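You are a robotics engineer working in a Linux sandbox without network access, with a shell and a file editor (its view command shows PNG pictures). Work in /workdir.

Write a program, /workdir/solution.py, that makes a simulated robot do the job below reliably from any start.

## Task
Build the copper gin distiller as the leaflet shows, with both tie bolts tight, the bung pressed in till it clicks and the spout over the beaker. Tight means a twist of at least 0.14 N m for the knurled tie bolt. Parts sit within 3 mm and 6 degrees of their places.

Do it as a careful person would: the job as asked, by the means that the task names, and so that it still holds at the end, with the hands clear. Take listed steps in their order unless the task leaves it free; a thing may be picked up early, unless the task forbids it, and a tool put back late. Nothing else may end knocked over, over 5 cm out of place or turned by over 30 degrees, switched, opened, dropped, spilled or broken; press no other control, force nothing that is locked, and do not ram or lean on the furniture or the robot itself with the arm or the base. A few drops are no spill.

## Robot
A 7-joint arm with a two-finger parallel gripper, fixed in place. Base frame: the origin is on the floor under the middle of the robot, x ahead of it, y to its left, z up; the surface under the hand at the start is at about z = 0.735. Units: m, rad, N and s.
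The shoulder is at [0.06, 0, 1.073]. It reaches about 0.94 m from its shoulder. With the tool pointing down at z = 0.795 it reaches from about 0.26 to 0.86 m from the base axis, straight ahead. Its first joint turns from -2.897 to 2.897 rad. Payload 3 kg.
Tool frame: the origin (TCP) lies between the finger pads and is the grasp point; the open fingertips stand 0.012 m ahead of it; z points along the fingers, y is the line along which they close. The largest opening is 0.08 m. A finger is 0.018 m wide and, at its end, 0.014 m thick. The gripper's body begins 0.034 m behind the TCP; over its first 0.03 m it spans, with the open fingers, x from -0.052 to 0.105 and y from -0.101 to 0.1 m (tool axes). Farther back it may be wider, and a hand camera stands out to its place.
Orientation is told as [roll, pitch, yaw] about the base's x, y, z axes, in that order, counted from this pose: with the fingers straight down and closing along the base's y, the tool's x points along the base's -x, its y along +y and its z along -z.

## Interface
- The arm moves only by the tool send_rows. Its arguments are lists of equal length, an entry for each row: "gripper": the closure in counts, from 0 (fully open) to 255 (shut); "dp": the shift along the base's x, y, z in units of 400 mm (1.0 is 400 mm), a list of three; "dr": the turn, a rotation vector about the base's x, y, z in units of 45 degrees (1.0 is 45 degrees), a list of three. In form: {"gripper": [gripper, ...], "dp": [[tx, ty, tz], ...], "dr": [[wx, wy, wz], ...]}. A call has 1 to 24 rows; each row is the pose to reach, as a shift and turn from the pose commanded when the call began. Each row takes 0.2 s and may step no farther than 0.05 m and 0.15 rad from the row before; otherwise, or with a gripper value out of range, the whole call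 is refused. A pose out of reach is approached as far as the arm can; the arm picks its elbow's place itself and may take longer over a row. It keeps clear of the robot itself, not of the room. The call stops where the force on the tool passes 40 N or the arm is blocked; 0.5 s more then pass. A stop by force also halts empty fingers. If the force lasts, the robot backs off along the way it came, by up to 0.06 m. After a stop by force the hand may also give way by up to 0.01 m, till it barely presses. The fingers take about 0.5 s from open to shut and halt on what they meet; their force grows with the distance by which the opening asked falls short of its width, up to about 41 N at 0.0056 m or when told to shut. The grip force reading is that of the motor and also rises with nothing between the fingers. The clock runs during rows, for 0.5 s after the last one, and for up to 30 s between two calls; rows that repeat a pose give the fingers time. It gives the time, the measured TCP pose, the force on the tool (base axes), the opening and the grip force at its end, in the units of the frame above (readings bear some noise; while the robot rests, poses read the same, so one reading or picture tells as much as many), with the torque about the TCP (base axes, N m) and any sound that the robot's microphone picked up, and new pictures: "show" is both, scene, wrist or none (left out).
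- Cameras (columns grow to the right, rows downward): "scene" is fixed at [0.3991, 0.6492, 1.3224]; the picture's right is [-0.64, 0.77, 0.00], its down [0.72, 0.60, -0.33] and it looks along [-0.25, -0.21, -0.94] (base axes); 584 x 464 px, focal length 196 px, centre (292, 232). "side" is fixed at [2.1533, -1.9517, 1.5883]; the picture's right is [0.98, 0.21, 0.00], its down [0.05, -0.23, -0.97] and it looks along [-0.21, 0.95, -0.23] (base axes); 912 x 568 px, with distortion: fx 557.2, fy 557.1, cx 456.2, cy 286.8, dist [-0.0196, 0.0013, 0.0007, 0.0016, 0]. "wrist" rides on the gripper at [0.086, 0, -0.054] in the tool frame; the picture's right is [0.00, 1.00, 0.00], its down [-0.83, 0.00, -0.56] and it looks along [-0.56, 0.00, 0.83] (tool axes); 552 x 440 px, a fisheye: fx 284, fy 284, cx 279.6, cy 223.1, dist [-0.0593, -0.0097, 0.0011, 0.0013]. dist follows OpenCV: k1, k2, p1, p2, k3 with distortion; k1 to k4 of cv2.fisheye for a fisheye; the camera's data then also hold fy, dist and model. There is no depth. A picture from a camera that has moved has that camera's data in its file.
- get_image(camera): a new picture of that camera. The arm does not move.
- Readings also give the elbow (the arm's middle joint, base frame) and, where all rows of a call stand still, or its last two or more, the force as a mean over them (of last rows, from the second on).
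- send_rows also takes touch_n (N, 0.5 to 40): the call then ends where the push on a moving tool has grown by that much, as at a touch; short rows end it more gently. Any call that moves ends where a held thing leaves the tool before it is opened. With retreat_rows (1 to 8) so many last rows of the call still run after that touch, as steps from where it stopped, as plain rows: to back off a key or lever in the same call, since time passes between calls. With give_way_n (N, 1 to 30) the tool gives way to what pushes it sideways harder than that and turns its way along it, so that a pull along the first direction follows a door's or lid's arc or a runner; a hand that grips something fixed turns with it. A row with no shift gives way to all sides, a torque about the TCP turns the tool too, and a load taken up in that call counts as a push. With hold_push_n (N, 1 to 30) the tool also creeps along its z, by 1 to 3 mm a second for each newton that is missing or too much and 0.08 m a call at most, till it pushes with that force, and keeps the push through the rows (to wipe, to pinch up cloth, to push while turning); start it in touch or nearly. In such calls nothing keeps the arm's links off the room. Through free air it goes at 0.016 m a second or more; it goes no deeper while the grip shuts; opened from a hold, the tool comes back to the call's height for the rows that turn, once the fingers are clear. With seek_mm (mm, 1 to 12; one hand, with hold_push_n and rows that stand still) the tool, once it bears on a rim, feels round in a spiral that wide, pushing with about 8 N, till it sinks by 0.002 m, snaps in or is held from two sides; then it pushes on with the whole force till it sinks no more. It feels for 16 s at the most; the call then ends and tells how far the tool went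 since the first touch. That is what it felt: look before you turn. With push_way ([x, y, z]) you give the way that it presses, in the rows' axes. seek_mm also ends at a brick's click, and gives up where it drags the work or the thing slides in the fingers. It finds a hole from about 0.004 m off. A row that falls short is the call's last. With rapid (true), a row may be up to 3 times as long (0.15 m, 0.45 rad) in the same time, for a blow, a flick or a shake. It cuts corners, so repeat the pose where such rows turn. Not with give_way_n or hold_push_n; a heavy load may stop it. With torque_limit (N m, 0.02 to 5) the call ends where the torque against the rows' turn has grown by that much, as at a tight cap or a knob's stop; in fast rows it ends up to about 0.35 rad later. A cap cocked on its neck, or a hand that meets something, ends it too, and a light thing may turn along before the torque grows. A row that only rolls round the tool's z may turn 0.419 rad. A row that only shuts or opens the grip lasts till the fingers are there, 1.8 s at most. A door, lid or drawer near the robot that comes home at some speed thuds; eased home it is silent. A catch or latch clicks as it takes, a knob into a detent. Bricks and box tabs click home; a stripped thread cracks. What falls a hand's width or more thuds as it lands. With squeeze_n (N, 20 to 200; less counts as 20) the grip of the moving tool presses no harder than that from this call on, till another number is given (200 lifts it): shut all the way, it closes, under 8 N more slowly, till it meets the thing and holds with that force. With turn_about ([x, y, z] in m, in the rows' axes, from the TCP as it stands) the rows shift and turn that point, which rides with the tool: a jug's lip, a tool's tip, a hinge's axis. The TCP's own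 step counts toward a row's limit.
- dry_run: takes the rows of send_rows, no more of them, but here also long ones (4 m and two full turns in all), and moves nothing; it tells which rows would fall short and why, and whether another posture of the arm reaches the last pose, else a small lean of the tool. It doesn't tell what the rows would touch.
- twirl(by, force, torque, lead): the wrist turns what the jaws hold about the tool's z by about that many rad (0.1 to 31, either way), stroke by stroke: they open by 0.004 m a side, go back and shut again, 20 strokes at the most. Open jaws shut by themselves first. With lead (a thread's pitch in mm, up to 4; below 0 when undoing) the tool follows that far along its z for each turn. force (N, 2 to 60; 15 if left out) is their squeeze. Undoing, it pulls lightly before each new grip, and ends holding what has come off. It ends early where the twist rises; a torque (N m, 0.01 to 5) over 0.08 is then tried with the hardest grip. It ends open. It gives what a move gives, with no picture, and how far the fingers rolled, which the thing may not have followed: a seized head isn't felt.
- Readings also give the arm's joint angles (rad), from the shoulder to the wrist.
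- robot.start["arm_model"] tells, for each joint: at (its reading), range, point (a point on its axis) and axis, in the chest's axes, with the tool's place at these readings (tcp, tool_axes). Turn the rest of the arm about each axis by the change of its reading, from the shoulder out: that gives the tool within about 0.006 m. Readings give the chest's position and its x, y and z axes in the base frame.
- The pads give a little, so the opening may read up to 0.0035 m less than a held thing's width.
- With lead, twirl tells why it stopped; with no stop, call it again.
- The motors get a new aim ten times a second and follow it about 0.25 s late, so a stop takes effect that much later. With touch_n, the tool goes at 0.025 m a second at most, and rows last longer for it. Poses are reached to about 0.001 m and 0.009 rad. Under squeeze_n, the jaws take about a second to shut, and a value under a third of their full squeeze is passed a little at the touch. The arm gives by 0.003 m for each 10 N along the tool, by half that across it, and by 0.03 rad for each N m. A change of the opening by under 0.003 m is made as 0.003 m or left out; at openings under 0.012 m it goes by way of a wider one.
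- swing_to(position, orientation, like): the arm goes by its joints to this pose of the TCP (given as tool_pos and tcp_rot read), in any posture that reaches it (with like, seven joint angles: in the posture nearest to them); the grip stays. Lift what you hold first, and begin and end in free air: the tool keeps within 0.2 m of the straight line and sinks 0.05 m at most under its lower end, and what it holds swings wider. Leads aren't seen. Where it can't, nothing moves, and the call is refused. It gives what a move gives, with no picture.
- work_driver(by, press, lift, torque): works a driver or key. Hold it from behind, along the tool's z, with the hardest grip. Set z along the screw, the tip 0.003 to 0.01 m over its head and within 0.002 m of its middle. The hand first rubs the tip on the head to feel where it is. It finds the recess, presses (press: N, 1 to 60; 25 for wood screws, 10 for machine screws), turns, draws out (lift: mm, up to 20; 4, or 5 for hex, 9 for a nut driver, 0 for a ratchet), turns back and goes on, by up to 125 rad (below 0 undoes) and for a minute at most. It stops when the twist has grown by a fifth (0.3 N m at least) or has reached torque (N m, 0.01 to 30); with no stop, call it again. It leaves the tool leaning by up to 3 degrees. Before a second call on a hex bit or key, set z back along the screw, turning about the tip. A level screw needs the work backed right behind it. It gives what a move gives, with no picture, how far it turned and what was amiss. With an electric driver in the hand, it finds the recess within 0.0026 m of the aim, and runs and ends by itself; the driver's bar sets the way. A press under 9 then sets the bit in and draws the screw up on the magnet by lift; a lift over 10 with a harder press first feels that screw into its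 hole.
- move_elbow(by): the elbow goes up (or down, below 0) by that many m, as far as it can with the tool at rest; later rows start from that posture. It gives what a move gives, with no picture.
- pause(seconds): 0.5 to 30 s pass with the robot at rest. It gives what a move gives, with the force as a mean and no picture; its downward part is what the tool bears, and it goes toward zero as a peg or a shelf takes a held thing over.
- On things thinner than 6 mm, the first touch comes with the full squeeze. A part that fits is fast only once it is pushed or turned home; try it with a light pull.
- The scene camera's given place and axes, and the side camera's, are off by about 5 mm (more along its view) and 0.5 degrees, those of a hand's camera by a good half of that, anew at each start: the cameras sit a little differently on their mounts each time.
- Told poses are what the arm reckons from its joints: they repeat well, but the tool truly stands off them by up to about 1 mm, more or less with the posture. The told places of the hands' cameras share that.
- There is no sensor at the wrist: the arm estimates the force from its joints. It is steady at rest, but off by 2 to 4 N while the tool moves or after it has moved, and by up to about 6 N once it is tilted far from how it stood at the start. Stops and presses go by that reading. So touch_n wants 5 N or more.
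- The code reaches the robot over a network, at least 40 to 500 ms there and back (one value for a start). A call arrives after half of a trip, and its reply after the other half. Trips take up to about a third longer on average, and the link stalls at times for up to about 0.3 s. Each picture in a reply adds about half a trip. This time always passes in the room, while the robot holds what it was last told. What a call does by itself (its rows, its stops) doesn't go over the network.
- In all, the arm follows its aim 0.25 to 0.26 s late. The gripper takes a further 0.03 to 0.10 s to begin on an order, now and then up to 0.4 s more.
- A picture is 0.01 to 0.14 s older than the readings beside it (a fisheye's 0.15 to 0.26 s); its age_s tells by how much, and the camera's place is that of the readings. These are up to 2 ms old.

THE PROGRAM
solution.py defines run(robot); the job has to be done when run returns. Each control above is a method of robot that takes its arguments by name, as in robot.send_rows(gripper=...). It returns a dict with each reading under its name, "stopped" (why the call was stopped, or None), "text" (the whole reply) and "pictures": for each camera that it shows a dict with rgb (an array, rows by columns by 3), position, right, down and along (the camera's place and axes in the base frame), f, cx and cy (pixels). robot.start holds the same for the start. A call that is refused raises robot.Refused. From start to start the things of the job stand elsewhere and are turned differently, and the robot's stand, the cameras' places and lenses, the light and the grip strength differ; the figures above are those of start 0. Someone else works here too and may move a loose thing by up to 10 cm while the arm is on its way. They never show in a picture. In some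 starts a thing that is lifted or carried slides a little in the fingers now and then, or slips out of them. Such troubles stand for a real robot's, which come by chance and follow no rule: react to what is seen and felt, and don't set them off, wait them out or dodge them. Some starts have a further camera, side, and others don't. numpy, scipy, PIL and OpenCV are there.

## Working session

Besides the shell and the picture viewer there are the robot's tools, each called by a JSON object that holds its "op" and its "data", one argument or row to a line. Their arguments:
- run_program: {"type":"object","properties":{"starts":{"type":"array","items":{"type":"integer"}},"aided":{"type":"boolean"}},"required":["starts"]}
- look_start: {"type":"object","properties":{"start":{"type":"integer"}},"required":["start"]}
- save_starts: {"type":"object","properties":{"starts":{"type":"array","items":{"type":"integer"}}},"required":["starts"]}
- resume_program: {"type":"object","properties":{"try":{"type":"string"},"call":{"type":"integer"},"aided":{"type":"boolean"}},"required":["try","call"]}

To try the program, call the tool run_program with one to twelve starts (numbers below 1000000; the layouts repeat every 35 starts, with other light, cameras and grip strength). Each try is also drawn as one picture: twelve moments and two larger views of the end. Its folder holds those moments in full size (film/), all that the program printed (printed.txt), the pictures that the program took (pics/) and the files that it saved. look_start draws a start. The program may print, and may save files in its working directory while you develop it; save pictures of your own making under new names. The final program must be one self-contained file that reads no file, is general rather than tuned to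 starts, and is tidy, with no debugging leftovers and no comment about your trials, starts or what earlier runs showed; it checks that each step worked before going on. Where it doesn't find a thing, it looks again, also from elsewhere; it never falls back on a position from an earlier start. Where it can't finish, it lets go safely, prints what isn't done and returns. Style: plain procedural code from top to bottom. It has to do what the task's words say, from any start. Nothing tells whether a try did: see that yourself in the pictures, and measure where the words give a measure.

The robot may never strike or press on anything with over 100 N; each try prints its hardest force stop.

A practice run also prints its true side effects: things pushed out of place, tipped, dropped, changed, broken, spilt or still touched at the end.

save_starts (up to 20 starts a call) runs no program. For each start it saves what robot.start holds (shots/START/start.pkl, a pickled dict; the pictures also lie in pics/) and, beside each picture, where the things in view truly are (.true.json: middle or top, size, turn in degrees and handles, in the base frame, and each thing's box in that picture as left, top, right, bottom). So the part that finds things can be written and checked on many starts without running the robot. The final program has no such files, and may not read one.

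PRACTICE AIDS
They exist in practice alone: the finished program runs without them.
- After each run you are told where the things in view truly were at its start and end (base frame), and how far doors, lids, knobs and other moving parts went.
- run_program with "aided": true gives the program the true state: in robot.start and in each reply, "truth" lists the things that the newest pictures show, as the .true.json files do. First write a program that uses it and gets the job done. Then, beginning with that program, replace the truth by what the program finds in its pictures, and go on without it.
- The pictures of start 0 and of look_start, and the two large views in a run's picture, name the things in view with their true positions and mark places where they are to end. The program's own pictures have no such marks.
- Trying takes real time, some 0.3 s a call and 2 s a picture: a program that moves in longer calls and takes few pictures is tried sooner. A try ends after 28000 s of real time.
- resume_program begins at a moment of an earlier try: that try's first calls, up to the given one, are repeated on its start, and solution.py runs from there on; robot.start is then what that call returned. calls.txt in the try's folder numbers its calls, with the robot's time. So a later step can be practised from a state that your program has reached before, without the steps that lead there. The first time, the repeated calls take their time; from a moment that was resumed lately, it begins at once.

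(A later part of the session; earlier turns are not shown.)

```bash
cd /workdir/dev; cat m1_arm.py m2_plan.py m3_look.py
```

```text
# ---------------------------------------------------------------- the arm

ARM = {}


def learn_arm(start):
    model = start['arm_model']
    chest = pose(start['chest position'], np.array(start['chest axes']).T)
    tool = pose(model['tcp'], Rotation.from_matrix(np.array(model['tool_axes']).T).as_matrix())
    ARM.update(at=np.array(model['at']), limits=np.array(model['range']), tool=chest @ tool,
               points=carry(chest, model['point']), axes=unit(model['axis']) @ chest[:3, :3].T)


def arm_frames(q):
    """For rows of joint angles: the tool's poses, and the points and axes of the joints."""
    spins = turn((ARM['axes'] * (q - ARM['at'])[..., None]).reshape(-1, 3)).reshape(-1, 7, 3, 3)
    T = np.tile(np.eye(4), (len(q), 1, 1))
    points, axes = np.zeros((2, len(q), 7, 3))
    for i, point in enumerate(ARM['points']):
        points[:, i], axes[:, i] = T[:, :3, :3] @ point + T[:, :3, 3], T[:, :3, :3] @ ARM['axes'][i]
        T[:, :3, :3] = T[:, :3, :3] @ spins[:, i]
        T[:, :3, 3] = points[:, i] - T[:, :3, :3] @ point
    return T @ ARM['tool'], points, axes


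def postures(goals, near=None):
    """Elbow-up joint angles for tool poses, and how awkward each is (infinite where it is out of reach)."""
    goals = np.asarray(goals)
    bearing = np.arctan2(goals[:, 1, 3], goals[:, 0, 3] - ARM['points'][0, 0])
    roll = wrap(bearing - np.arctan2(-goals[:, 0, 1], goals[:, 1, 1]) + 0.785) - 0.785
    q = np.tile([0, 0.3, 0.05, 2.0, 0, 0.9, 0], (len(goals), 1))
    q[:, 0], q[:, 6] = bearing, roll
    if near is not None:
        q[:] = near
    rest, stiff = q * (near is not None), np.array([0, 0, 0.006, 0, 0.001, 0, 0])
    low, high = ARM['limits'][:, 0] + [0.1, 0.1, 0.1, 0.4, 0.1, 0.1, 0.1], ARM['limits'][:, 1] - 0.06
    for _ in range(40):
        tools, points, axes = arm_frames(q)
        twist = Rotation.from_matrix(goals[:, :3, :3] @ tools[:, :3, :3].transpose(0, 2, 1)).as_rotvec()
        miss = np.hstack([goals[:, :3, 3] - tools[:, :3, 3], 0.3 * twist])
        J = np.concatenate([np.cross(axes, tools[:, None, :3, 3] - points), 0.3 * axes], 2)
        excess = np.clip(q, low, high) - q
        damping = 3e-4 + stiff ** 2 + (excess != 0)
        pull = (J @ miss[..., None])[..., 0] + stiff ** 2 * (rest - q) + excess
        step = np.linalg.solve(J @ J.transpose(0, 2, 1) + damping[:, None] * np.eye(7), pull[..., None])[..., 0]
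        q += step / np.maximum(1, np.abs(step).max(1, keepdims=True) / 0.35)
    cramped = np.maximum(0, 0.2 - np.minimum(q - low, high - q))
    awkward = 1.5 * q[:, 2] ** 2 + 0.3 * q[:, 4] ** 2 + 12 * (cramped ** 2).sum(1)
    return q, np.where(np.linalg.norm(miss, axis=1) < 0.001, awkward, np.inf)


def note(reply):
    rotation = Rotation.from_euler('xyz', reply['tcp_rot']).as_matrix() @ DOWNWARD
    STATE.update(tool=pose(reply['tool_pos'], rotation), gap=reply['finger_gap'], q=np.array(reply['joint angles']))
    return reply


def counts(opening):
    return int(np.clip(round(255 * (1 - opening / 0.08)), 0, 255))


def follow(robot, path, **options):
    """Take the tool through a row of poses; the last reply tells whether something stopped it."""
    for poses in np.array_split(path, (len(path) + 19) // 20):
        shifts = poses[:, :3, 3] - STATE['tool'][:3, 3]
        twists = Rotation.from_matrix(poses[:, :3, :3] @ STATE['tool'][:3, :3].T).as_rotvec()
        reply = note(robot.send_rows(gripper=[STATE['grip']] * len(poses), dp=(shifts / 0.4).tolist(),
                                     dr=(twists / (np.pi / 4)).tolist(), **options))
        if reply['stopped'] or 'out of reach' in reply['text']:
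            return {**reply, 'stopped': reply['stopped'] or 'out of reach'}
    return reply


def move(robot, goal, stride=0.04, rest=0, **options):
    """Take the tool straight to the goal, by rows of that stride, and let it rest there for some more."""
    start = STATE['tool']
    shift, twist = goal[:3, 3] - start[:3, 3], Rotation.from_matrix(goal[:3, :3] @ start[:3, :3].T).as_rotvec()
    rows = int(max(np.linalg.norm(shift) / stride, np.linalg.norm(twist) / min(0.13, 15 * stride))) + 1
    shares = np.minimum(1, np.arange(1, rows + rest + 1) / rows)[:, None]
    return follow(robot, pose(start[:3, 3] + shares * shift, turn(shares * twist) @ start[:3, :3]), **options)


def set_jaws(robot, opening, rows=1, **options):
    STATE['grip'] = counts(opening)
    return note(robot.send_rows(gripper=[STATE['grip']] * rows, dp=[[0, 0, 0]] * rows, dr=[[0, 0, 0]] * rows, **options))


def swing(robot, goal, q):
    """Go by the joints to a pose, in the posture nearest to q; False if the robot refuses."""
    angles = Rotation.from_matrix(goal[:3, :3] @ DOWNWARD).as_euler('xyz')
    try:
        return not note(robot.swing_to(position=goal[:3, 3].tolist(), orientation=angles.tolist(), like=q.tolist()))['stopped']
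    except robot.Refused:
        return False


def snap(robot):
    return make_view(robot.get_image(camera='wrist')['pictures']['wrist'], STATE['gap'])


def leaning(yaw, lean):
    """The tool's axes when it is turned by yaw and leans about its closing line, the fingers away from the camera."""
    return turn_z(yaw) @ turn([0.0, -lean, 0.0]) @ DOWNWARD


# ---------------------------------------------------------------- keeping clear

HAND = np.array([[(-0.025, -0.104, -0.17), (0.025, 0.104, -0.034)], [(-0.033, -0.07, -0.17), (0.033, 0.07, -0.05)],
                 [(-0.052, -0.025, -0.1), (0.106, 0.025, -0.036)], [(-0.047, -0.047, -0.29), (0.047, 0.047, -0.09)]])
FINGER = np.array([[(-0.01, 0, -0.012), (0.01, 0.0145, 0.012)], [(-0.0105, 0, -0.024), (0.0105, 0.022, -0.008)],
                   [(-0.0105, 0, -0.036), (0.0105, 0.028, -0.02)]])
MARGIN = 0.025


def thin(points, cell):
    points = points[np.argsort(-points[:, 2])]
    return points[np.unique(np.floor(points / cell).astype(int) @ [1, 2000, 4000000], return_index=True)[1]]


def cloud(things):
    return np.vstack([carry(thing['T'], SHAPES[thing['kind']]['hull']) for thing in things])


def others(*left_out):
    return [thing for thing in THINGS if not any(thing is other for other in left_out)]


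def box_distance(boxes, tools, points):
    """For each tool pose, the distance from boxes in its axes (and their mirror images) to the nearest point."""
    out = np.ones(len(tools))
    for some in np.array_split(np.arange(len(tools)), len(tools) * len(points) // 200000 + 1):
        local = (tools[some, :3, :3].transpose(0, 2, 1) @ (points.T - tools[some, :3, 3:])).astype(np.float32)
        local[:, 1] = np.abs(local[:, 1])
        for low, high in boxes[..., None].astype(np.float32):
            beyond = np.maximum(np.maximum(low - local, local - high), 0)
            out[some] = np.minimum(out[some], np.sqrt((beyond * beyond).sum(1).min(1, initial=1)))
    return out


def height_over_ground(tools, points):
    points = (tools[:, :3, :3] @ points.T + tools[:, :3, 3:]).transpose(0, 2, 1)
    return (points[..., 2] - ground(points)).min(1)


def corners(boxes):
    points = np.vstack([lattice(*box.T) for box in boxes])
    return np.vstack([points, points * [1, -1, 1]])


def hand_room(tools, opening, points):
    """For tool poses: how far the fingers stay from the points and from the ground, and the hand from both."""
    fingers, centre = FINGER + [0, opening / 2, 0], tools[:, :3, 3].mean(0)
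    far = np.linalg.norm(points - centre, axis=1) - np.linalg.norm(tools[:, :3, 3] - centre, axis=1).max()
    return (box_distance(fingers, tools, thin(points[far < 0.09], 0.003)), height_over_ground(tools, corners(fingers)),
            np.minimum(box_distance(HAND, tools, thin(points[far < 0.31], 0.007)), height_over_ground(tools, corners(HAND))))


def arm_room(q, tree):
    """For rows of joint angles: how far the forearm, which bulges to one side, stays from things and from the ground."""
    _, joints, axes = arm_frames(q)
    forearm = np.linspace(joints[:, 3], joints[:, 5], 7, axis=1)
    balls = np.concatenate([forearm, forearm[:, 3:] + 0.06 * axes[:, 5:6]], 1)
    return np.minimum(tree.query(balls)[0], balls[..., 2] - STATE['mat'][2, 3]).min(1) - 0.07


def path_room(q, held=None):
    """The least room that arm, hand and a held thing have along rows of joint angles."""
    points, tools = thin(cloud(others(held)), 0.007), arm_frames(q)[0]
    tree = cKDTree(points)
    fingers, tips, hand = hand_room(tools, STATE['gap'], points)
    floor = 0.175 * bool({'bolt', 'condenser'} & set(missing()))
    room = [arm_room(q, tree), fingers, tips - floor, hand]
    if held:
        load = thin(carry(held['hold'], SHAPES[held['kind']]['hull']), 0.008)
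        room += [height_over_ground(tools, load) - floor, tree.query((tools[:, :3, :3] @ load.T + tools[:, :3, 3:]).transpose(0, 2, 1))[0]]
    return min(distances.min() for distances in room)


def perches(T):
    """Poses above T, lowest first, each leaning its way in or out as far as the arm needs, with their joint angles."""
    outward = unit((T[:3, 3] - ARM['points'][0]) * [1, 1, 0])
    rises = np.arange(0, 0.42, 0.03)
    steps = np.multiply.outer(rises, UP + np.outer([0, 0.3, -0.3, 0.7, -0.7], outward))
    goals = shifted(T, steps)
    q, awkward = postures(goals.reshape(-1, 4, 4))
    cost = awkward.reshape(len(rises), -1) + [0, 0.3, 0.3, 0.6, 0.6]
    return [(goals[i, k], q[5 * i + k]) for i, k in enumerate(cost.argmin(1)) if np.isfinite(cost[i, k])]


def travel(robot, goal, held=None):
    """Bring the tool to the goal, as low over the things in between as is safe. False if it did not get there."""
    ups, downs = [[perch for perch in perches(T) if path_room(perch[1][None], held) > MARGIN] for T in (STATE['tool'], goal)]
    routes = [(max(up[0][2, 3], down[0][2, 3]) + 0.4 * (up[0][2, 3] + down[0][2, 3]), up, down) for up in ups for down in downs]
    for _, (start, _), (_, q1) in sorted(routes, key=lambda route: route[0]):
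        q = np.linspace(postures(start[None], STATE['q'])[0][0], q1, 400)
        tools = arm_frames(q)[0]
        strides = np.maximum(np.linalg.norm(np.diff(tools[:, :3, 3], axis=0), axis=1) / 0.038,
                             np.linalg.norm(np.diff(tools[:, :3, :3], axis=0), axis=(1, 2)) / 0.17)
        rows = np.r_[np.flatnonzero(np.diff(np.cumsum(strides).astype(int))), -1]
        if path_room(q[rows[::-3]], held) > MARGIN and path_room(np.linspace(q[0], q1, 2 * len(rows) + 1), held) > MARGIN:
            break
    else:
        return False
    if start[2, 3] > STATE['tool'][2, 3] + 0.005 and move(robot, start)['stopped']:
        return False
    for some in np.array_split(rows, (len(rows) + 13) // 14):
        if follow(robot, tools[some])['stopped']:
            return False
        planned = q[some[-1]]
        if np.abs(STATE['q'] - planned).max() > 0.55 and path_room(np.linspace(STATE['q'], planned, 9), held) > 0.015:
            report('drift', np.round(STATE['q'] - planned, 2).tolist())
            swing(robot, STATE['tool'], planned)
    return not move(robot, goal, 0.025, 2)['stopped']


# ---------------------------------------------------------------- choosing a grip

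# Where a part can be gripped: its width there, the height of the fingertips on it, and how far off its axis (mm).
GRIPS = dict(beaker=[(42, 34), (42, 43), (42, 12)], thermometer=[(30, 23), (30, 26)], bung=[(22.8, 13.5), (22.8, 9)],
             plate=[(10.5, 15), (58, 0)], cap=[(22, 2.5), (22, 5), (22, -2)], glass=[(55, 10), (55, 18), (55, 2)],
             chamber=[(58, 20), (58, 28), (58, 8)], basket=[(44, 20), (44, 6)], head=[(20.6, 32.5), (58, 0)], bolt=[(22, 157.5), (22, 152)],
             condenser=[(20.6, 161), (38, 132), (38, 85)], pipe=[(11.8, 42), (11.8, 22, -62.5), (11.8, 22, 62.5)])
SIDES, SPARE, STANDOFF = 24, 0.011, 0.07


def backed(tools, distance):
    return shifted(tools, -distance * tools[..., :3, 2])


def grip_on(tips, lean, yaw):
    """The tool in a part's axes: astride its axis, leaning, with the fingertips' lowest corner at the given height."""
    R = leaning(yaw, lean)
    lowest = (lattice([-0.01, 0.01], [0], [-0.009, 0.012]) @ R[2]).min()
    pad = R @ [-0.004 * np.clip(2 * R[2, 0], -1, 1), 0, 0.006]
    return pose([-pad[0], -pad[1], tips - lowest], R)


def strain(tools, clear_of, openings, points):
    """What speaks against tool poses: little room there or on the way in, and an awkward arm."""
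    cost = np.where(height_over_ground(tools, corners(HAND)) > 0.004, 0, np.inf)
    for opening in np.unique(openings):
        for share in (0, 0.3, 0.65):
            live = np.flatnonzero(np.isfinite(cost) & (openings == opening))
            if len(live):
                fingers, tips, hand = hand_room(shifted(tools[live], share * clear_of[live]), opening, points)
                tight = 4 * ramp(fingers, 0.009, 0) ** 2 + 4 * ramp(hand, 0.022, 0) ** 2 + 2 * ramp(tips, 0.002, 0) ** 2
                cost[live] = np.maximum(cost[live], np.where((fingers > 0.0005) & (tips > 0.0005) & (hand > 0.004), tight, np.inf))
    for share in (0, 1):
        live = np.flatnonzero(np.isfinite(cost))
        if len(live):
            q, awkward = postures(shifted(tools[live], share * clear_of[live]))
            cost[live] += 0.5 * awkward + np.where(arm_room(q, cKDTree(thin(points, 0.01))) > 0.01, 0, np.inf)
    return cost


def ways_to_take(thing, points):
    """Grips on a thing, a row for each place and lean with a column for each side: the tool's poses in the thing's axes,
    the widths, and what speaks against each."""
    kind, T = thing['kind'], thing['T']
    level = np.arctan2(T[2, 1], T[2, 0]) if kind in ROUND else 0
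    yaws, grips, widths, cost = level + np.arange(SIDES) * 2 * np.pi / SIDES, [], [], []
    for rank, (width, tips, *aside) in enumerate(GRIPS[kind]):
        for lean, shallow in lattice(np.radians(np.arange(-170, 181, 10)), [0, 0.004][:1 + int(T[2, 2] < 0.8)]):
            row = shifted(backed(np.array([grip_on(tips / 1000, lean, yaw) for yaw in yaws]), shallow), [sum(aside) / 1000, 0, 0])
            dislike = 1.5 * np.arccos(np.clip(-(T @ row)[:, 2, 2], -1, 1)) ** 2 + 0.12 * rank + 150 * shallow
            dislike += 0.3 * lean ** 2 + 2 * (abs(width - GRIPS[kind][0][0]) > 1 or len(aside))
            if kind == 'pipe':
                dislike[np.arange(SIDES) % (SIDES // 2) != SIDES // 4 * len(aside)] = np.inf
            grips, widths, cost = grips + [row], widths + [[width / 1000] * SIDES], cost + [dislike]
    grips, widths, cost = np.array(grips), np.array(widths), np.array(cost)
    cost[(T @ grips)[..., 2, 2] > -0.3] = np.inf
    own = thin(SHAPES[kind]['hull'], 0.003)
    for width in np.unique(widths):
        live = np.isfinite(cost) & (widths == width)
        free = box_distance(FINGER + [0, width / 2 + 0.0022, 0], grips[live], own) > 0
        cost[live] += np.where(free & (box_distance(HAND, grips[live], own) > 0.006), 0, np.inf)
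    live = np.isfinite(cost)
    picks = T @ grips[live]
    cost[live] += strain(picks, -STANDOFF * picks[:, :3, 2], widths[live] + SPARE, points)
    return grips, widths, cost


def choose_grip(thing, seat):
    """The best grip for taking a thing from where it is to its seat, as (cost, tool in the thing's axes, width)."""
    kind, points = thing['kind'], cloud(others(thing))
    grips, widths, cost = ways_to_take(thing, points)
    live, giving = np.isfinite(cost).any(1), np.full(cost.shape, np.inf)
    places = (seat @ grips[live]).reshape(-1, 4, 4)
    giving[live] = strain(places, np.tile(0.05 * UP, (len(places), 1)), widths[live].ravel() + 0.008, points).reshape(-1, SIDES)
    turns = range(0, SIDES, 1 if kind in ROUND else SIDES if kind == 'condenser' else SIDES // 2)
    cost += np.min([np.roll(giving, k, 1) for k in turns], 0)
    best = np.unravel_index(cost.argmin(), cost.shape)
    return cost[best], grips[best], widths[best]


# ---------------------------------------------------------------- looking round

KIT = dict(condenser=(1, 0.3), pipe=(1, 0.3), bolt=(2, 0.28), head=(1, 0.28), chamber=(1, 0.36), plate=(3, 0.3),
           glass=(3, 0.22), bung=(1, 0.3), cap=(3, 0.22), thermometer=(1, 0.33), basket=(1, 0.38), beaker=(1, 0.26))


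def add(kind, T, **notes):
    THINGS.append(dict(kind=kind, T=T, **notes))
    return THINGS[-1]


def look_from(robot, goals, dislike=0):
    """A picture from the handiest of some tool poses, as a list of one view or none."""
    q, cost = postures(goals)
    cost = cost + dislike + 0.1 * np.abs(q - STATE['q']).max(1)
    roomy = (k for k in np.argsort(cost) if np.isfinite(cost[k]) and path_room(q[k:k + 1]) > 0.027)
    for _, k in zip(range(3), roomy):
        if travel(robot, goals[k]):
            return [snap(robot)]
    return []


def look_at(robot, point, distance, yaw, lean):
    """A picture with the point near its middle, taken about so far off and with the tool about so turned."""
    ways = lattice([0, 0.03, 0.06, 0.1, 0.15], np.arange(-3, 3.1, 0.5), [0, -0.2, 0.2, -0.4, 0.4])
    R = np.array([leaning(yaw + a, lean + b) for _, a, b in ways])
    eyes = point - (distance + ways[:, :1]) * (R @ MOUNT[:3, :3] @ unit([0, -0.15, 1]))
    return look_from(robot, pose(eyes - R @ MOUNT[:3, 3], R), ways ** 2 @ [150, 2, 6])


def bearing_of(point):
    return np.arctan2(point[1], point[0] - ARM['points'][0, 0])


def sweep(robot, flip=0):
    """Pictures along the whole mat, by turns from its front and from its back."""
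    views, ways = [], lattice([0, 0.04, 0.08], np.arange(-0.6, 0.61, 0.2), np.arange(-0.8, 0.1, 0.1))
    R = np.array([leaning(heading(STATE['mat']) + np.pi / 2 + a, lean) for _, a, lean in ways])
    for k in range(8):
        y, lean = ((-0.19, -0.2), (-0.03, -0.45))[(k + flip) % 2]
        eyes = carry(STATE['mat'], [0.48 - 0.12 * k, y, 0.33]) + ways[:, :1] * UP
        views += look_from(robot, pose(eyes - R @ MOUNT[:3, 3], R), (ways - [0, 0, lean]) ** 2 @ [150, 1, 6])
    return views


def survey(robot):
    """Find the base, calibrate the hand camera on it, and find the scenery and the parts. Gives the base, or None."""
    move(robot, pose([*STATE['tool'][:2, 3], 1.13], STATE['tool'][:3, :3]))
    views = []
    for radius in (0.42, 0.52):
        for a in np.array([0.95, 0, -0.95]) * np.copysign(1, STATE['q'][0]):
            goal = pose(ARM['points'][0] * [1, 1, 0] + [radius * np.cos(a), radius * np.sin(a), 1.13], leaning(a, -0.15))
            swing(robot, goal, postures(goal[None])[0][0])
            views.append(snap(robot))
        score, STATE['mat'] = find_base(views, TABLE + MAT_HEIGHT)
        if score > 0.15:
            break
    else:
        return None
    base, leaflet = add('base', STATE['mat']), add('leaflet', find_scenery('leaflet', views, np.arange(-0.5, 0.51, 0.08))[1])
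    centre, close = carry(base['T'], [0.03, 0, 0.08]), []
    for yaw, lean in ((3.0, -0.25), (1.5, 0), (0, -0.5), (0, 0.15), (-1.5, -0.3)):
        close += look_at(robot, centre, 0.22, bearing_of(centre) + yaw, lean)
    STATE['mat'] = base['T'] = calibrate(base['T'], close)
    for yaw in (-0.6, 0.6):
        close += look_at(robot, carry(base['T'], [0.43, 0.05, 0.1]), 0.25, heading(base['T']) + np.pi / 2 + yaw, -0.1)
    close += sweep(robot)
    STATE['mat'] = base['T'] = fit('base', STATE['mat'], views + close, (0.01, 0.01, 0.01, 0, 0, 0.05), (3, 3) + (2,) * 8, lens=True)
    balance_white(views + close)
    leaflet['T'] = fit('leaflet', leaflet['T'], views + close, (0.01, 0.01, 0, 0, 0, 0.1), (8, 6, 4, 3, 2))
    add('holders', STATE['mat'])
    for kind in ('bin', 'box'):
        score, T = find_scenery(kind, views + close, [0])
        if score > 0.26:
            add(kind, T)
    take_stock(close)
    return base


def missing():
    return [kind for kind, (count, _) in KIT.items() for _ in range(count - sum(thing['kind'] == kind for thing in THINGS))]


def stand_up(kind, T, views):
    """A part on level ground stands exactly upright, unless the views clearly show it tilted."""
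    centre, R = middle(kind, T), turn_between(T[:3, 2], UP) @ T[:3, :3]
    upright = pose(centre - R @ SHAPES[kind]['middle'], R)
    foot = ground(carry(upright, SHAPES[kind]['hull'][SHAPES[kind]['hull'][:, 2] < 0.002]))
    if kind == 'bolt' or T[2, 2] < 0.95 or np.ptp(foot) > 0 or abs(upright[2, 3] - foot[0]) > 0.003:
        return T
    poses = shifted(upright, lattice(*[np.arange(-0.004, 0.0041, 0.001)] * 2, [foot[0] - upright[2, 3]]))
    upright = poses[rate(kind, poses, views, 0.0007, 120).argmax()]
    upright = fit(kind, upright, views, (0.003, 0.003, 0.0007, 0, 0, 0.05 * (kind not in ROUND)), (3, 2, 2))
    return upright if judge(kind, upright, views, 0) > 0.85 * judge(kind, T, views, 0) else T


def screens_for(thing):
    return [(other['kind'], other['T']) for other in others(thing) if other['kind'] in ('base', 'holders') or other.get('placed')]


def clashes(kind, T):
    """Whether a part at this pose would have to be within the ground or another thing."""
    points, size = carry(T, SHAPES[kind]['hull']), len(SHAPES[kind]['hull'])
    shared = np.mean(points[:, 2] < ground(points) - 0.003)
    for other in THINGS:
        between = inverse(other['T']) @ T
        shared += inside(SHAPES[other['kind']], carry(between, SHAPES[kind]['hull'])).mean()
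        shared += inside(SHAPES[kind], carry(inverse(between), SHAPES[other['kind']]['hull'])).sum() / size
    return shared > 0.33


def take_stock(views):
    """Add to the known things the missing parts that the views show."""
    def accept(score, T):
        centre = middle(kind, T)
        apart = all(np.linalg.norm(centre - middle(kind, thing['T'])) > 0.018 for thing in THINGS if thing['kind'] == kind)
        if score > KIT[kind][1] and kind in missing() and apart and not clashes(kind, T):
            add(kind, stand_up(kind, T, nearest(views, centre)), views=nearest(views, centre), score=score)
    for kind in dict.fromkeys(missing()):
        for view in views:
            cover(view, [thing for thing in THINGS if thing['kind'] != 'holders'])
        for spot in HOLDERS.get(kind, ()):
            poses = STATE['mat'] @ pose(spot, tilts(1, 2))
            near = nearest(views, middle(kind, poses[0]))
            T = poses[rate(kind, poses, near, 0.001, 232).argmax()]
            T = fit(kind, T, near, freedom_of(kind, T), (3, 2, 2, 2), screens_for(None))
            accept(1.2 * judge(kind, T, near), T)
        if kind in missing():
            spins = np.radians(np.arange(0, 360, 45) if kind in ('head', 'condenser') else [0])
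            for score, T in search(kind, views, STATE['mat'][:3, :3] @ turn_z(spins), KIT[kind][0] + 3):
                accept(score, T)


def confirm(thing, view):
    """Whether a loose part is still where it was; if so, the view sharpens its pose."""
    kind = thing['kind']
    thing['score'], T = refit(kind, thing['T'], [view], freedom_of(kind, thing['T'], 0.0015, 0.07), screens_for(thing))
    if thing['score'] < 0.3 or np.linalg.norm(middle(kind, T) - middle(kind, thing['T'])) > 0.006:
        return False
    thing['views'] = [view] + [old for old in thing['views'] if judge(kind, T, [old], 0) > 0.08][:3]
    T = fit(kind, T, thing['views'], freedom_of(kind, T), (3, 2, 2, 2), screens_for(thing))
    thing['T'] = stand_up(kind, T, thing['views'])
    return True


def look_again(robot, lost):
    """Forget where a part was, and look for it round that place."""
    THINGS[:] = others(lost)
    centre, views = middle(lost['kind'], lost['T']), []
    centre[2] = STATE['mat'][2, 3]
    for yaw, lean in ((0, -0.4), (1.2, -0.1), (-1.2, -0.1)):
        views += look_at(robot, centre, 0.3, bearing_of(centre) + yaw, lean)
        if len(views) > 1:
            take_stock(views)
        if not missing():
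            return
```

```bash
cd /workdir/dev; cat m4_job.py m5_bolts.py dbg.py; cat build.py mkres.py env.py ed.py lg.sh; cat t_grip.py t_hold.py
```

```text
# ---------------------------------------------------------------- taking and placing

SQUEEZE = 30
TIER = [('cap', 'plate', (0, 0, 13), 10.7), ('glass', 'plate', (0, 0, 9), 4)]
STEPS = [('beaker', 'base', (*RING, 14), 4), ('thermometer', 'base', (*WELL, 78), 24), ('bung', 'base', (*PORT, 79.8), 12, 7),
         ('plate', 'base', (0, 0, 84.2), 4), *TIER, ('plate', 'glass', (0, 0, 24.1), 4), *TIER, ('plate', 'glass', (0, 0, 24.1), 4), *TIER,
         ('chamber', 'glass', (0, 0, 24.1), 4), ('basket', 'chamber', (0, 0, 8), 32, 14), ('head', 'chamber', (0, 0, 36), 4),
         *[('bolt', 'base head', (*nut, 77), 152, 6) for nut in NUTS],
         ('condenser', 'base', (*POST, 89.2), 21), ('pipe', 'head condenser', (0, 0, 31), 13)]


def centred(kind, hold):
    """A part's pose in the tool's axes once the pads have closed on it."""
    point, line = ([0, 0, 0.0515], hold[:3, 0]) if kind == 'pipe' else (inverse(hold)[:3, 3] * UP, hold[:3, 2])
    R = turn_between(line, line * [1, 0, 1]) @ hold[:3, :3]
    return pose(carry(hold, point) * [1, 0, 1] - R @ point, R)


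def holds(kind):
    return abs(STATE['gap'] - width_of(kind) + 0.0005) < 0.0035


def take(robot, thing, grip):
    """Pick a part up; False if it is no longer there or the fingers missed it."""
    kind = thing['kind']
    set_jaws(robot, width_of(kind) + SPARE)
    if not travel(robot, backed(thing['T'] @ grip, STANDOFF)) or not confirm(thing, snap(robot)):
        return False
    move(robot, backed(thing['T'] @ grip, 0.03), 0.02)
    blocked = move(robot, thing['T'] @ grip, 0.005, 1, touch_n=8)['stopped']
    if not blocked and confirm(thing, snap(robot)):
        if np.linalg.norm((thing['T'] @ grip - STATE['tool'])[:3, 3]) > 0.0008:
            move(robot, thing['T'] @ grip, 0.002, 1)
        hold = centred(kind, inverse(STATE['tool']) @ thing['T'])
        set_jaws(robot, 0, 2, squeeze_n=SQUEEZE)
        way = UP if kind in ('bolt', 'pipe') else -STATE['tool'][:3, 2]
        if holds(kind) and not move(robot, shifted(STATE['tool'], (0.06 if kind == 'bolt' else 0.025) * way), 0.008)['stopped']:
            thing['hold'] = hold
            return True
        set_jaws(robot, width_of(kind) + SPARE)
    move(robot, backed(STATE['tool'], STANDOFF), 0.02)
    return False


def gauge_hold(thing, view):
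    """Measure how the part sits in the fingers, where it may have slid or swung."""
    kind, tool = thing['kind'], STATE['tool']
    T = tool @ thing['hold']
    lever = middle(kind, T) - tool[:3, 3]
    moves = np.block([[tool[:3, :3], np.cross(tool[:3, :3].T, lever).T], [np.zeros((3, 3)), tool[:3, :3]]])
    spin = np.r_[np.cross(T[:3, 2], middle(kind, T) - T[:3, 3]), T[:3, 2]] * 0.03 * (kind in ('head', 'condenser'))
    swing = 0.002 / max(0.03, np.linalg.norm(lever))
    loose = np.c_[moves * [0.0015, 0.0004, 0.0015, 0.05 if kind == 'pipe' else 0.008, swing, 0.005], spin]
    if kind == 'bolt':
        kind, loose = 'knob', np.r_[tool[:3, :3] * [0.0007, 0.0002, 0.0007], np.zeros((3, 3))]
    thing['score'], T = refit(kind, T, [view], loose, [(other['kind'], other['T']) for other in built()])
    thing.update(T=T, hold=inverse(tool) @ T)


def built():
    return [thing for thing in THINGS if thing['kind'] == 'base' or thing.get('placed')]


def gauge_still(view, supports, held=None):
    """Measure, from the arm's present posture, where the still is and where the parts are that take the next one."""
    def screens(thing):
        return [(other['kind'], other['T']) for other in built() + [held] if other and other is not thing]
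    base = built()[0]
    change = fit('base', base['T'], [view], (0.001, 0.001, 0.0007, 0, 0, 0.001), (3, 2, 2), screens(base)) @ inverse(base['T'])
    for thing in built():
        thing['T'] = change @ thing['T']
    for thing in supports:
        if thing is not base:
            freedom = (0.0006, 0.0006, 0.0002, 0, 0, 0.01 * (thing['kind'] not in ROUND))
            thing['T'] = fit(thing['kind'], thing['T'], [view], freedom, (3, 2, 2), screens(thing))


def seat_of(step):
    """Where a step's part belongs, going by the latest poses of what takes it."""
    base, supports = built()[0]['T'], [thing['T'] for thing in step['on']]
    place, R = supports[0][:3, 3] + base[:3, :3] @ step['at'], base[:3, :3]
    if step['kind'] in ('plate', 'glass', 'chamber', 'head'):
        inward = (base[:3, 3] - place) * [1, 1, 0]
        place += inward * min(0.8, 0.0006 / (np.linalg.norm(inward) + 1e-9))
    if step['kind'] == 'bolt':
        ears = carry(supports[1], [(x / 1000, y / 1000, 0.01) for x, y in NUTS])
        R = turn_between(UP, ears[np.linalg.norm(ears - place, axis=1).argmin()] - place) @ R
    if step['kind'] == 'pipe':
        span = (supports[1] - supports[0])[:3, 3] * [1, 1, 0]
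        place, R = place + span / 2, turn_z(np.arctan2(span[1], span[0]))
    return pose(place, R @ turn_z(step['spin']))


def tool_at(thing, step, height, aside=(0, 0)):
    """The tool's pose when the held part is so high over its seat."""
    return seat_of(step) @ pose([*aside, height]) @ inverse(thing['hold'])


def choose_spin(thing, step):
    """Turn the seat about its axis, as far as the part allows, to suit the hand and the arm."""
    kind = thing['kind']
    spins = np.arange(0, 2 * np.pi, np.pi / 18 if kind in ROUND else 2 * np.pi if kind == 'condenser' else np.pi)
    tools = seat_of({**step, 'spin': 0}) @ pose(step['proud'] * UP, turn_z(spins)) @ inverse(thing['hold'])
    cost = strain(tools, np.tile((step['depth'] + 0.025) * UP, (len(tools), 1)), width_of(kind) + 0.008, cloud(others(thing)))
    cost += 0.05 * np.abs(postures(tools)[0] - STATE['q']).max(1)
    if kind == 'bolt':
        cost -= 2 * tools[:, :3, 0] @ unit(built()[0]['T'][:3, :3] @ step['at'] * [1, 1, 0])
    step['spin'] = spins[cost.argmin()]


def aim(robot, thing, step, height, aside=(0, 0)):
    """Measure the held part and its seat anew, and bring it so high over the seat. False if it is gone from the fingers."""
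    if holds(thing['kind']):
        view = snap(robot)
        gauge_hold(thing, view)
        gauge_still(view, step['on'], thing)
        move(robot, tool_at(thing, step, height, aside), 0.005, 1, touch_n=8)
    return holds(thing['kind'])


def enter(robot, thing, step, mouth, floor, enough):
    """Lower the held part from just over a hole's mouth toward the floor (heights over its seat), trying again a little
    aside till it gets low enough."""
    for aside in [(0, 0), (0, 0), (1, 0), (-1, 0), (0, 1), (0, -1), (1, 1), (-1, -1), (1, -1), (-1, 1)]:
        aside = np.array(aside) * 0.0009
        if not aim(robot, thing, step, mouth + 0.002, aside):
            return False
        move(robot, tool_at(thing, step, floor, aside), 0.0015, touch_n=6)
        short = (STATE['tool'] @ thing['hold'] - seat_of(step))[2, 3]
        report(thing['kind'], 'short', short)
        if short < enough or not holds(thing['kind']):
            return holds(thing['kind'])
        move(robot, shifted(STATE['tool'], (mouth + 0.004 - short) * UP), 0.004, 1)
    return False


def put(robot, thing, step):
    """Carry the held part to its seat and lower it in. False if it would not go in, or if it slipped out on the way."""
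    kind, depth, proud = thing['kind'], step['depth'], step['proud']
    choose_spin(thing, step)
    if not travel(robot, tool_at(thing, step, depth + 0.025), thing) or not aim(robot, thing, step, depth + 0.005):
        return False
    if kind == 'bolt':
        if not (enter(robot, thing, step, depth, depth - 0.012, depth - 0.009) and aim(robot, thing, step, 0.07)
                and aim(robot, thing, step, 0.018)):
            return False
        depth = 0.0125
    return enter(robot, thing, step, depth, proud - 0.0015, proud + min(0.6 * (depth - proud), 0.005))


def let_go(robot, kind):
    set_jaws(robot, width_of(kind) + 0.008)
    move(robot, shifted(STATE['tool'], 0.04 * UP), 0.01, 1)


def seated(robot, thing, step):
    """Look whether a part that has left the fingers sits in its seat, and if so count it to the still."""
    kind, seat, view = thing['kind'], seat_of(step), snap(robot)
    T = pose([*thing['T'][:2, 3], (thing['T'] if kind in ('bolt', 'bung') else seat)[2, 3]], seat[:3, :3])
    THINGS[:] = others(thing) + [thing]
    thing.update(T=T, placed=True)
    gauge_still(view, [thing])
    score, T = refit(kind, thing['T'], [view], freedom_of(kind, thing['T'], 0.002, 0.04), screens_for(thing))
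    report(kind, 'placed', judge(kind, thing['T'], [view], 0), thing, 'free', score, dict(T=T))
    return True


def press_bung(robot, bung, step):
    """Press the bung home with the shut fingertips, harder each time, till it clicks."""
    tools = seat_of(step) @ pose([0, 0, 0.0257 + 0.012], [leaning(yaw, 0) for yaw in np.arange(0, 6.2, 0.26)])
    cost = strain(tools, np.tile(0.04 * UP, (len(tools), 1)), 0, cloud(others(bung))) + 0.3 * np.abs(postures(tools)[0] - STATE['q']).max(1)
    home = tools[cost.argmin()]
    set_jaws(robot, 0)
    if not travel(robot, shifted(home, 0.04 * UP)):
        return False
    for force in (20, 28, 36):
        move(robot, shifted(home, 0.014 * UP), 0.01)
        reply = move(robot, shifted(home, -0.018 * UP), 0.0016, touch_n=force)
        report('bung', (STATE['tool'] - home)[2, 3], reply.get('heard'))
        if reply.get('heard'):
            break
    move(robot, shifted(home, 0.04 * UP), 0.01)
    bung['T'] = seat_of(step)
    return bool(reply.get('heard'))


def do_step(robot, kind, on, at, depth, proud=0):
    supports = [[thing for thing in built() if thing['kind'] == name][-1] for name in on.split()]
    step = dict(kind=kind, on=supports, at=np.array(at) / 1000, depth=depth / 1000, proud=proud / 1000, spin=0)
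    for _ in range(5):
        seat = shifted(seat_of(step), step['proud'] * UP)
        options = [(choose_grip(thing, seat), thing) for thing in THINGS if thing['kind'] == kind and not thing.get('placed')]
        (cost, grip), thing = min(options, key=lambda option: option[0][0])
        assert np.isfinite(cost)
        if take(robot, thing, grip):
            entered = put(robot, thing, step)
            thing['T'] = STATE['tool'] @ thing['hold']
            if entered:
                let_go(robot, kind)
                if seated(robot, thing, step) and (kind != 'bung' or press_bung(robot, thing, step)):
                    return thing
                raise RuntimeError('put ' + kind)
            if holds(kind):
                raise RuntimeError('held ' + kind)
            report('LOST', kind, thing)
            set_jaws(robot, 0.06)
            robot.get_image(camera='scene')
        look_again(robot, thing)
    raise RuntimeError('take ' + kind)

# ---------------------------------------------------------------- the tie bolts

STROKE, PITCH, TIGHT = 1.4, 0.001, 0.22


def astride(bolt, roll, rise=0.0):
    """The tool with its fingers round a bolt's knob, rolled from where both are equally far from the dome."""
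    return shifted(grip_on(0.159, 0, bolt['yaw'] - roll), carry(bolt['T'], [0, 0, 0.16]) + (rise - 0.16) * UP)


def find_knob(robot, bolt, rise):
    """Measure a knob from both ends of a stroke. Gives how high it stands over the head's ear, or None."""
    head, views = [thing for thing in built() if thing['kind'] == 'head'][0], []
    for roll in (STROKE / 2, -STROKE / 2):
        move(robot, astride(bolt, roll, rise), 0.01, 2)
        views.append(snap(robot))
    score, bolt['T'] = refit('knob', bolt['T'], views, np.diag([0.001, 0.001, 0.0015, 0, 0, 0]))
    s2, T2 = refit('head', head['T'], views, freedom_of('head', head['T'], 0.0007, 0.02), screens_for(head))
    report('knob', score, bolt, 'head', s2, dict(T=T2), head)
    return (bolt['T'] - head['T'])[2, 3] + 0.142 if score > 0.3 else None


def turn_down(robot, bolt, gap, torque):
    """Turn a bolt till its knob is within the gap over the ear or the twist has reached the torque, in short strokes
    that keep the fingers off the dome. Gives how far it turned and whether the twist ended it."""
    options = []
    for bolt['yaw'] in heading(built()[0]['T']) + np.array([0.5, -0.5]) * np.pi:
        q, awkward = postures([astride(bolt, 0)])
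        options.append((awkward[0] + abs(q[0, 6] - ARM['limits'][6].mean()), bolt['yaw']))
    bolt['yaw'], turned_by, stopped = min(options)[1], 0, False
    set_jaws(robot, 0.035)
    if travel(robot, astride(bolt, 0, 0.04)) and find_knob(robot, bolt, 0.025) is not None:
        while not stopped and turned_by < 90:
            strokes = int(((find_knob(robot, bolt, 0) or gap) - gap) / PITCH * 2 * np.pi / STROKE)
            for _ in range(min(strokes, 10)):
                move(robot, astride(bolt, -STROKE / 2), 0.01, 2)
                reply = note(robot.twirl(by=STROKE, force=15, torque=torque, lead=PITCH * 1000))
                turned_by += reply['fingers rolled']
                bolt['T'] = shifted(bolt['T'], -PITCH * reply['fingers rolled'] / (2 * np.pi) * UP)
                stopped = 'torque asked' in (reply['stopped'] or '')
                if stopped:
                    break
            if strokes <= 10:
                break
    move(robot, shifted(STATE['tool'], 0.04 * UP), 0.01)
    report('turned', turned_by, stopped, bolt)
    return turned_by, stopped


def fasten(robot):
    """Run both bolts down before either bears on the head, which it would tip; then tighten them by turns."""
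    bolts = [thing for thing in built() if thing['kind'] == 'bolt']
    for bolt in bolts[::-1]:
        turn_down(robot, bolt, 0.0006, 0.1)
    done = 0
    for bolt, torque in zip(bolts * 4, [0.1] + [TIGHT] * 7):
        turned_by, stopped = turn_down(robot, bolt, -0.003, torque)
        done = (done + 1 if turned_by < 0.3 else 1) if stopped and torque == TIGHT else 0
        if done == 2:
            return True
    return False


def run(robot):
    learn_arm(robot.start)
    note(robot.start)
    STATE['grip'] = 0
    if not THINGS:
        survey(robot)
    report('survey', missing())
    assert not missing()
    for step in STEPS[len(built()) - 1:]:
        if step[0] == 'condenser':
            report('FASTEN', fasten(robot))
        do_step(robot, *step)


import pickle as _pk, time as _tm, traceback as _tb, sys as _sys
_LOG=open('log.txt','w'); _REC=[]; _N=[0,0.0]; _TR={}
def _say(*a): print(f'[{_N[0]} {_N[1]:.0f}s]',*a,file=_LOG,flush=True)
def _mm(v): return np.round(np.asarray(v)*1000,1).tolist()
def _slim(): return [{k:v for k,v in t.items() if k!='views'} for t in THINGS]
def _inbase(T):
    E=inverse(built()[0]['T'])@T
    return f"{_mm(E[:3,3])} tilt {np.degrees(np.arccos(min(1,E[2,2]))):.1f}"
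def report(*a):
    _say('REPORT',*[_inbase(x['T']) if isinstance(x,dict) else round(x,4) if isinstance(x,float) else x for x in a])
class _Robot:
    def __init__(s,r): s.r=r; s.start=r.start; s.Refused=r.Refused
    def __getattr__(s,name):
        def call(**k):
            try: r=getattr(s.r,name)(**k)
            except s.r.Refused as e: _say(name,'REFUSED',e); raise
            _N[0]+=1; _N[1]=r.get('t',_N[1])
            if 'truth' in r: _TR[_N[0]]=r['truth']
            opts={a:b for a,b in k.items() if a not in('by','gripper','dp','dr','position','orientation','like','camera')}
            if name!='get_image' and (opts or r.get('stopped') or 'reach' in r['text'] or r.get('sound')):
                extra={a:b for a,b in r.items() if a not in ('t','tool_pos','tcp_rot','ft_force','torque','finger_gap','finger_force','joint angles','elbow','text','pictures','truth','chest position','chest axes','mean force','stopped','stops so far',"joints allow a turn about the tool's z of") and b is not None and not a.startswith('stopped in')}
                _say('  ',name,opts,'F',np.round(r['ft_force'],1).tolist(),'M',np.round(r['torque'],2).tolist(),'gap',r['finger_gap'],extra or '',(r['stopped'] or '').split(';')[0][:110])
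            return r
        return call
def _wrap(name,after):
    f=globals()[name]
    def g(*a,**k):
        t0=_tm.process_time(); pre=_slim(); r=f(*a,**k); after(a,r,pre,_tm.process_time()-t0); return r
    globals()[name]=g
def _rec(tag,view): _REC.append(dict(tag=tag,call=view.get('call'),gap=view['gap'],things=_slim(),lens=STATE['lens'],balance=STATE['balance'],mat=STATE['mat'],tool=STATE['tool']))
def _old(pre,thing): return pre[[t is thing for t in THINGS].index(True)]
_wrap('snap',lambda a,r,pre,dt:r.update(call=_N[0]))
_wrap('confirm',lambda a,r,pre,dt:(_say('confirm',a[0]['kind'],r,round(a[0]['score'],2),'d',_mm(middle(a[0]['kind'],a[0]['T'])-middle(a[0]['kind'],_old(pre,a[0])['T'])),_inbase(a[0]['T'])),_rec('confirm '+a[0]['kind'],a[1])))
def _gh(a,r,pre,dt):
    o=_old(pre,a[0])['hold']; n=a[0]['hold']; k=a[0]['kind']
    _say('hold',k,round(a[0]['score'],2),'d',_mm(middle(k,n)-middle(k,o)),'rot',np.degrees(Rotation.from_matrix(n[:3,:3]@o[:3,:3].T).as_rotvec()).round(1).tolist())
_wrap('gauge_hold',_gh)
_wrap('gauge_still',lambda a,r,pre,dt:(_say('still d',_mm(THINGS[0]['T'][:3,3]-pre[0]['T'][:3,3]),*[t['kind']+' '+_inbase(t['T']) for t in a[1] if t['kind']!='base']),_rec('still',a[0])))
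_wrap('take_stock',lambda a,r,pre,dt:_say('stock',f'{dt:.0f}s',*[f"{t['kind']} {t['score']:.2f} {_inbase(t['T'])};" for t in THINGS[len(pre):]],'MISSING',missing()))
_wrap('choose_grip',lambda a,r,pre,dt:_say('grip',a[0]['kind'],f'{r[0]:.1f} lean {np.degrees(np.arcsin(-r[1][2,0])):.0f} {dt:.1f}s'))
_wrap('travel',lambda a,r,pre,dt:(not r or dt>3) and _say('travel',r,f'{dt:.1f}s'))
def _ck(a,r,pre,dt):
    _REC.append(dict(tag='state',call=_N[0],things=_slim(),state=dict(STATE),arm=ARM)); _say('DONE',a[1])
_wrap('do_step',_ck)
_wrap('fasten',lambda a,r,pre,dt:_ck((0,'fasten'),r,pre,dt))
_wrap('survey',lambda a,r,pre,dt:_ck((0,'survey'),r,pre,dt))
_run=run
def run(robot):
    try: _run(_Robot(robot))
    except Exception: _say(*[l for l in _tb.format_exc().splitlines() if '^^' not in l and '~~' not in l and '_tm.' not in l and 'in g' not in l][-7:]); print(_tb.format_exc()[-60:])
    _say('END cpu',_tm.process_time())
    _pk.dump(dict(rec=_REC,truth=_TR),open('rec.pkl','wb'))
import sys
MODS=['head.py','v1_shapes.py','v2_kit.py','v3_vision.py','v4_find.py','m1_arm.py','m2_plan.py','m3_look.py','m4_job.py','m5_bolts.py']
text=''
for m in MODS+sys.argv[1:]: text+=('\n\n' if text else '')+open(m).read().strip('\n')+'\n'
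open('../solution.py','w').write(text); compile(text,'s','exec'); print(len(text.splitlines()),'lines')
"""mkres.py RUN CALL [extra files]: build solution.py that resumes with the state saved at that call"""
import sys,pickle,base64,zlib,subprocess
import numpy as np
rec=pickle.load(open(f'../runs/{sys.argv[1]}/rec.pkl','rb'))['rec']
r=[r for r in rec if r['tag']=='state' and r['call']==int(sys.argv[2])][-1]
things=[{**t,'views':[]} for t in r['things']]
things=[t for t in things if not t.get('placed')]+sorted([t for t in things if t.get('placed')],key=lambda t:t['T'][2,3])
exec(sys.argv[3] if len(sys.argv)>3 and not sys.argv[3].endswith('.py') else '')
blob=base64.b64encode(zlib.compress(pickle.dumps((things,r['state'],r['arm'])))).decode()
open('res.py','w').write(f'''import base64 as _b,zlib as _z
_t,_s,_a=_pk.loads(_z.decompress(_b.b64decode("{blob}")))
THINGS[:]=_t; STATE.update(_s); ARM.update(_a); _N[0]={sys.argv[2]}; _g=STATE['grip']
def learn_arm(start): pass
_n=note
def note(r):
    if 'tcp_rot' in r: return _n(r)
    return r
''')
subprocess.run(['python','build.py','dbg.py','res.py']+[a for a in sys.argv[3:] if a.endswith('.py')])
import os
os.environ['OMP_NUM_THREADS']=os.environ['OPENBLAS_NUM_THREADS']='1'
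MODS=[m for m in ('head.py','v1_shapes.py','v2_kit.py','v3_vision.py','v4_find.py','m1_arm.py','m2_plan.py','m3_look.py','m4_job.py','m5_bolts.py') if os.path.exists(m)]
for m in MODS+['devtools.py','data.py']: exec(compile(open(m).read(),m,'exec'))
cv2.setNumThreads(1)
def sub(f,old,new,n=1):
    s=open(f).read()
    assert s.count(old)>=1,(f,old)
    assert n!=1 or s.count(old)==1,(f,'many',old)
    open(f,'w').write(s.replace(old,new))
def put(f,name,text):
    """replace top-level function name by text (or append)"""
    import re
    s=open(f).read(); m=re.search(rf'^def {name}\(',s,re.M)
    text=text.strip('\n')+'\n'
    if not m: s=s.rstrip('\n')+'\n\n\n'+text
    else:
        e=re.search(r'\n\n\n(?=\S)',s[m.start():])
        s=s[:m.start()]+text+(s[m.start()+e.start()+1:] if e else '')
    open(f,'w').write(s)
def drop(f,name):
    import re
    s=open(f).read(); m=re.search(rf'^def {name}\(',s,re.M); e=re.search(r'\n\n\n(?=\S)',s[m.start():])
    open(f,'w').write(s[:m.start()]+s[m.start()+e.end():] if e else s[:m.start()].rstrip('\n')+'\n')
#!/bin/bash
# compact log: lg.sh run from to
grep -v "drift\|\] grip\|DONE\|squeeze_n\|'touch_n': 8} F.*[0-9]  $" /workdir/runs/$1/log.txt | awk -v a=${2:-0} -v b=${3:-99999} '{n=substr($1,2)+0; if(n>=a&&n<=b)print}' | sed -e 's/ [0-9]*s\]//; s/^\[//; s/send_rows //; s/REPORT //; s/, /,/g; s/: the force on the tool changed by as much as was asked//; s/ M \[[^]]*\]//; s/   */ /g' | cut -c1-${4:-150}
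exec(open('env.py').read())
import sys,lay
def report(*a): pass
def scene(s):
    d=pickle.load(open(f'../shots/{s}/start.pkl','rb')); learn_arm(d); note(d)
    tr=lay.truth(s); o,R2,y=lay.frame(tr)
    B=pose([*o,0.744],turn_z(np.radians(y)))@pose([-0.305,0.125,0]); STATE['mat']=B
    THINGS[:]=[dict(kind='base',T=B),dict(kind='holders',T=B),dict(kind='bin',T=B@pose([-.616,.132,-.009])),dict(kind='box',T=B@pose([.482,.2,-.009])),dict(kind='leaflet',T=B@pose([-.17,.135,-.009]))]
    for x in (.4,.46): THINGS.append(dict(kind='bolt',T=B@pose([x,.05,0])))
    THINGS.append(dict(kind='bung',T=B@pose([-.06,-.165,0])))
    for t in tr:
        k=NAME[t['name']]
        if k in('bolt','bung'): continue
        T=pose([*t['centre'][:2],t['foot_top_z'][0]+0.003*(t['tilt']>5)],turn_z(np.radians(t['yaw'])))
        if k=='condenser': T=T@pose([0,0.0116,0])
        THINGS.append(dict(kind=k,T=T))
if __name__=='__main__':
  for s in map(int,sys.argv[1:]):
    scene(s); line=f'{s} '; t0=time.time()
    for kind,on,at,depth,*proud in STEPS:
        sup=[[t for t in built() if t['kind']==n][-1] for n in on.split()]
        step=dict(kind=kind,on=sup,at=np.array(at)/1000,spin=0); seat=seat_of(step)
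        opts=[(choose_grip(t,shifted(seat,sum(proud)/1000*UP)),t) for t in THINGS if t['kind']==kind and not t.get('placed')]
        if not opts: line+=' NO'+kind; t=add(kind,seat,placed=True); continue
        (c,G,w),t=min(opts,key=lambda o:o[0][0])
        if c>2.7: line+=f" {kind[:4]} {c:.1f}/{np.degrees(np.arctan2(G[2,0],-G[2,2])):.0f}/{w*1000:.0f}@{np.round((inverse(STATE['mat'])@t['T'])[:2,3]*1000).astype(int).tolist()}"
        THINGS[:]=others(t)+[t]; t.update(placed=True,T=seat)
    print(line,round(time.time()-t0),flush=True)
exec(open('env.py').read())
import re,ast,sys
def holdsets(name):
    R=Run(name); lines=open(R.dir+'/log.txt').read().splitlines(); out=[]; new=True
    for l in lines:
        if 'confirm' in l: new=True
        m=re.match(r'\[(\d+) .*hold (\w+) ([\d.]+) d (\[.*?\]) rot (\[.*?\])',l)
        if not m: continue
        c,k=int(m[1]),m[2]; r=[r for r in R.rec if r['call']==c and r['tag']=='still']
        if not r: continue
        r=r[0]; t=[t for t in r['things'] if t['kind']==k and 'hold' in t and not t.get('placed')]
        t=min(t,key=lambda t:np.abs(r['tool']@t['hold']-t['T']).max())
        if new:
            d,rot=np.array(ast.literal_eval(m[4]))/1000,turn(np.radians(ast.literal_eval(m[5])))
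            R0=rot.T@t['hold'][:3,:3]; h0=pose(middle(k,t['hold'])-d-R0@SHAPES[k]['middle'],R0); out.append((k,h0,[])); new=False
        out[-1][2].append(r)
    return R,out
if __name__=='__main__':
  for name in ('018_start0','018_start5','018_start6','018_start7'):
    R,sets=holdsets(name)
    for k,h0,recs in sets:
        row=f'{name[-1]} {k:11s}'
        for r in recs[:2]:
            v=R.load(r); v['gap']-=float(sys.argv[1]); tool=r['tool']; T=tool@h0; kk='knob' if k=='bolt' else k
            free=fit(kk,T,[v],(0.003,0.003,0.003,0,0,0),(3,2,2,2))
            d=(inverse(tool)@free)[:3,3]-h0[:3,3]
            s=np.arange(-4,12.1,0.5); sc=rate(kk,shifted(T,-s[:,None]/1000*UP),[v],0.0007,232,0); sc2=rate(kk,shifted(T,-s[:,None]/1000*UP),[v],0.0007,232,0.85)
            far=np.abs(s)>1.6
            row+=f' | d {d[0]*1e3:4.1f} {d[1]*1e3:4.1f} {d[2]*1e3:4.1f} near {sc[~far].max():.2f} at {s[~far][sc[~far].argmax()]:4.1f} far {sc[far].max()/sc[~far].max():.2f} {sc2[far].max()/sc2[~far].max():.2f} at {s[far][sc[far].argmax()]:4.1f}'
        print(row)
```

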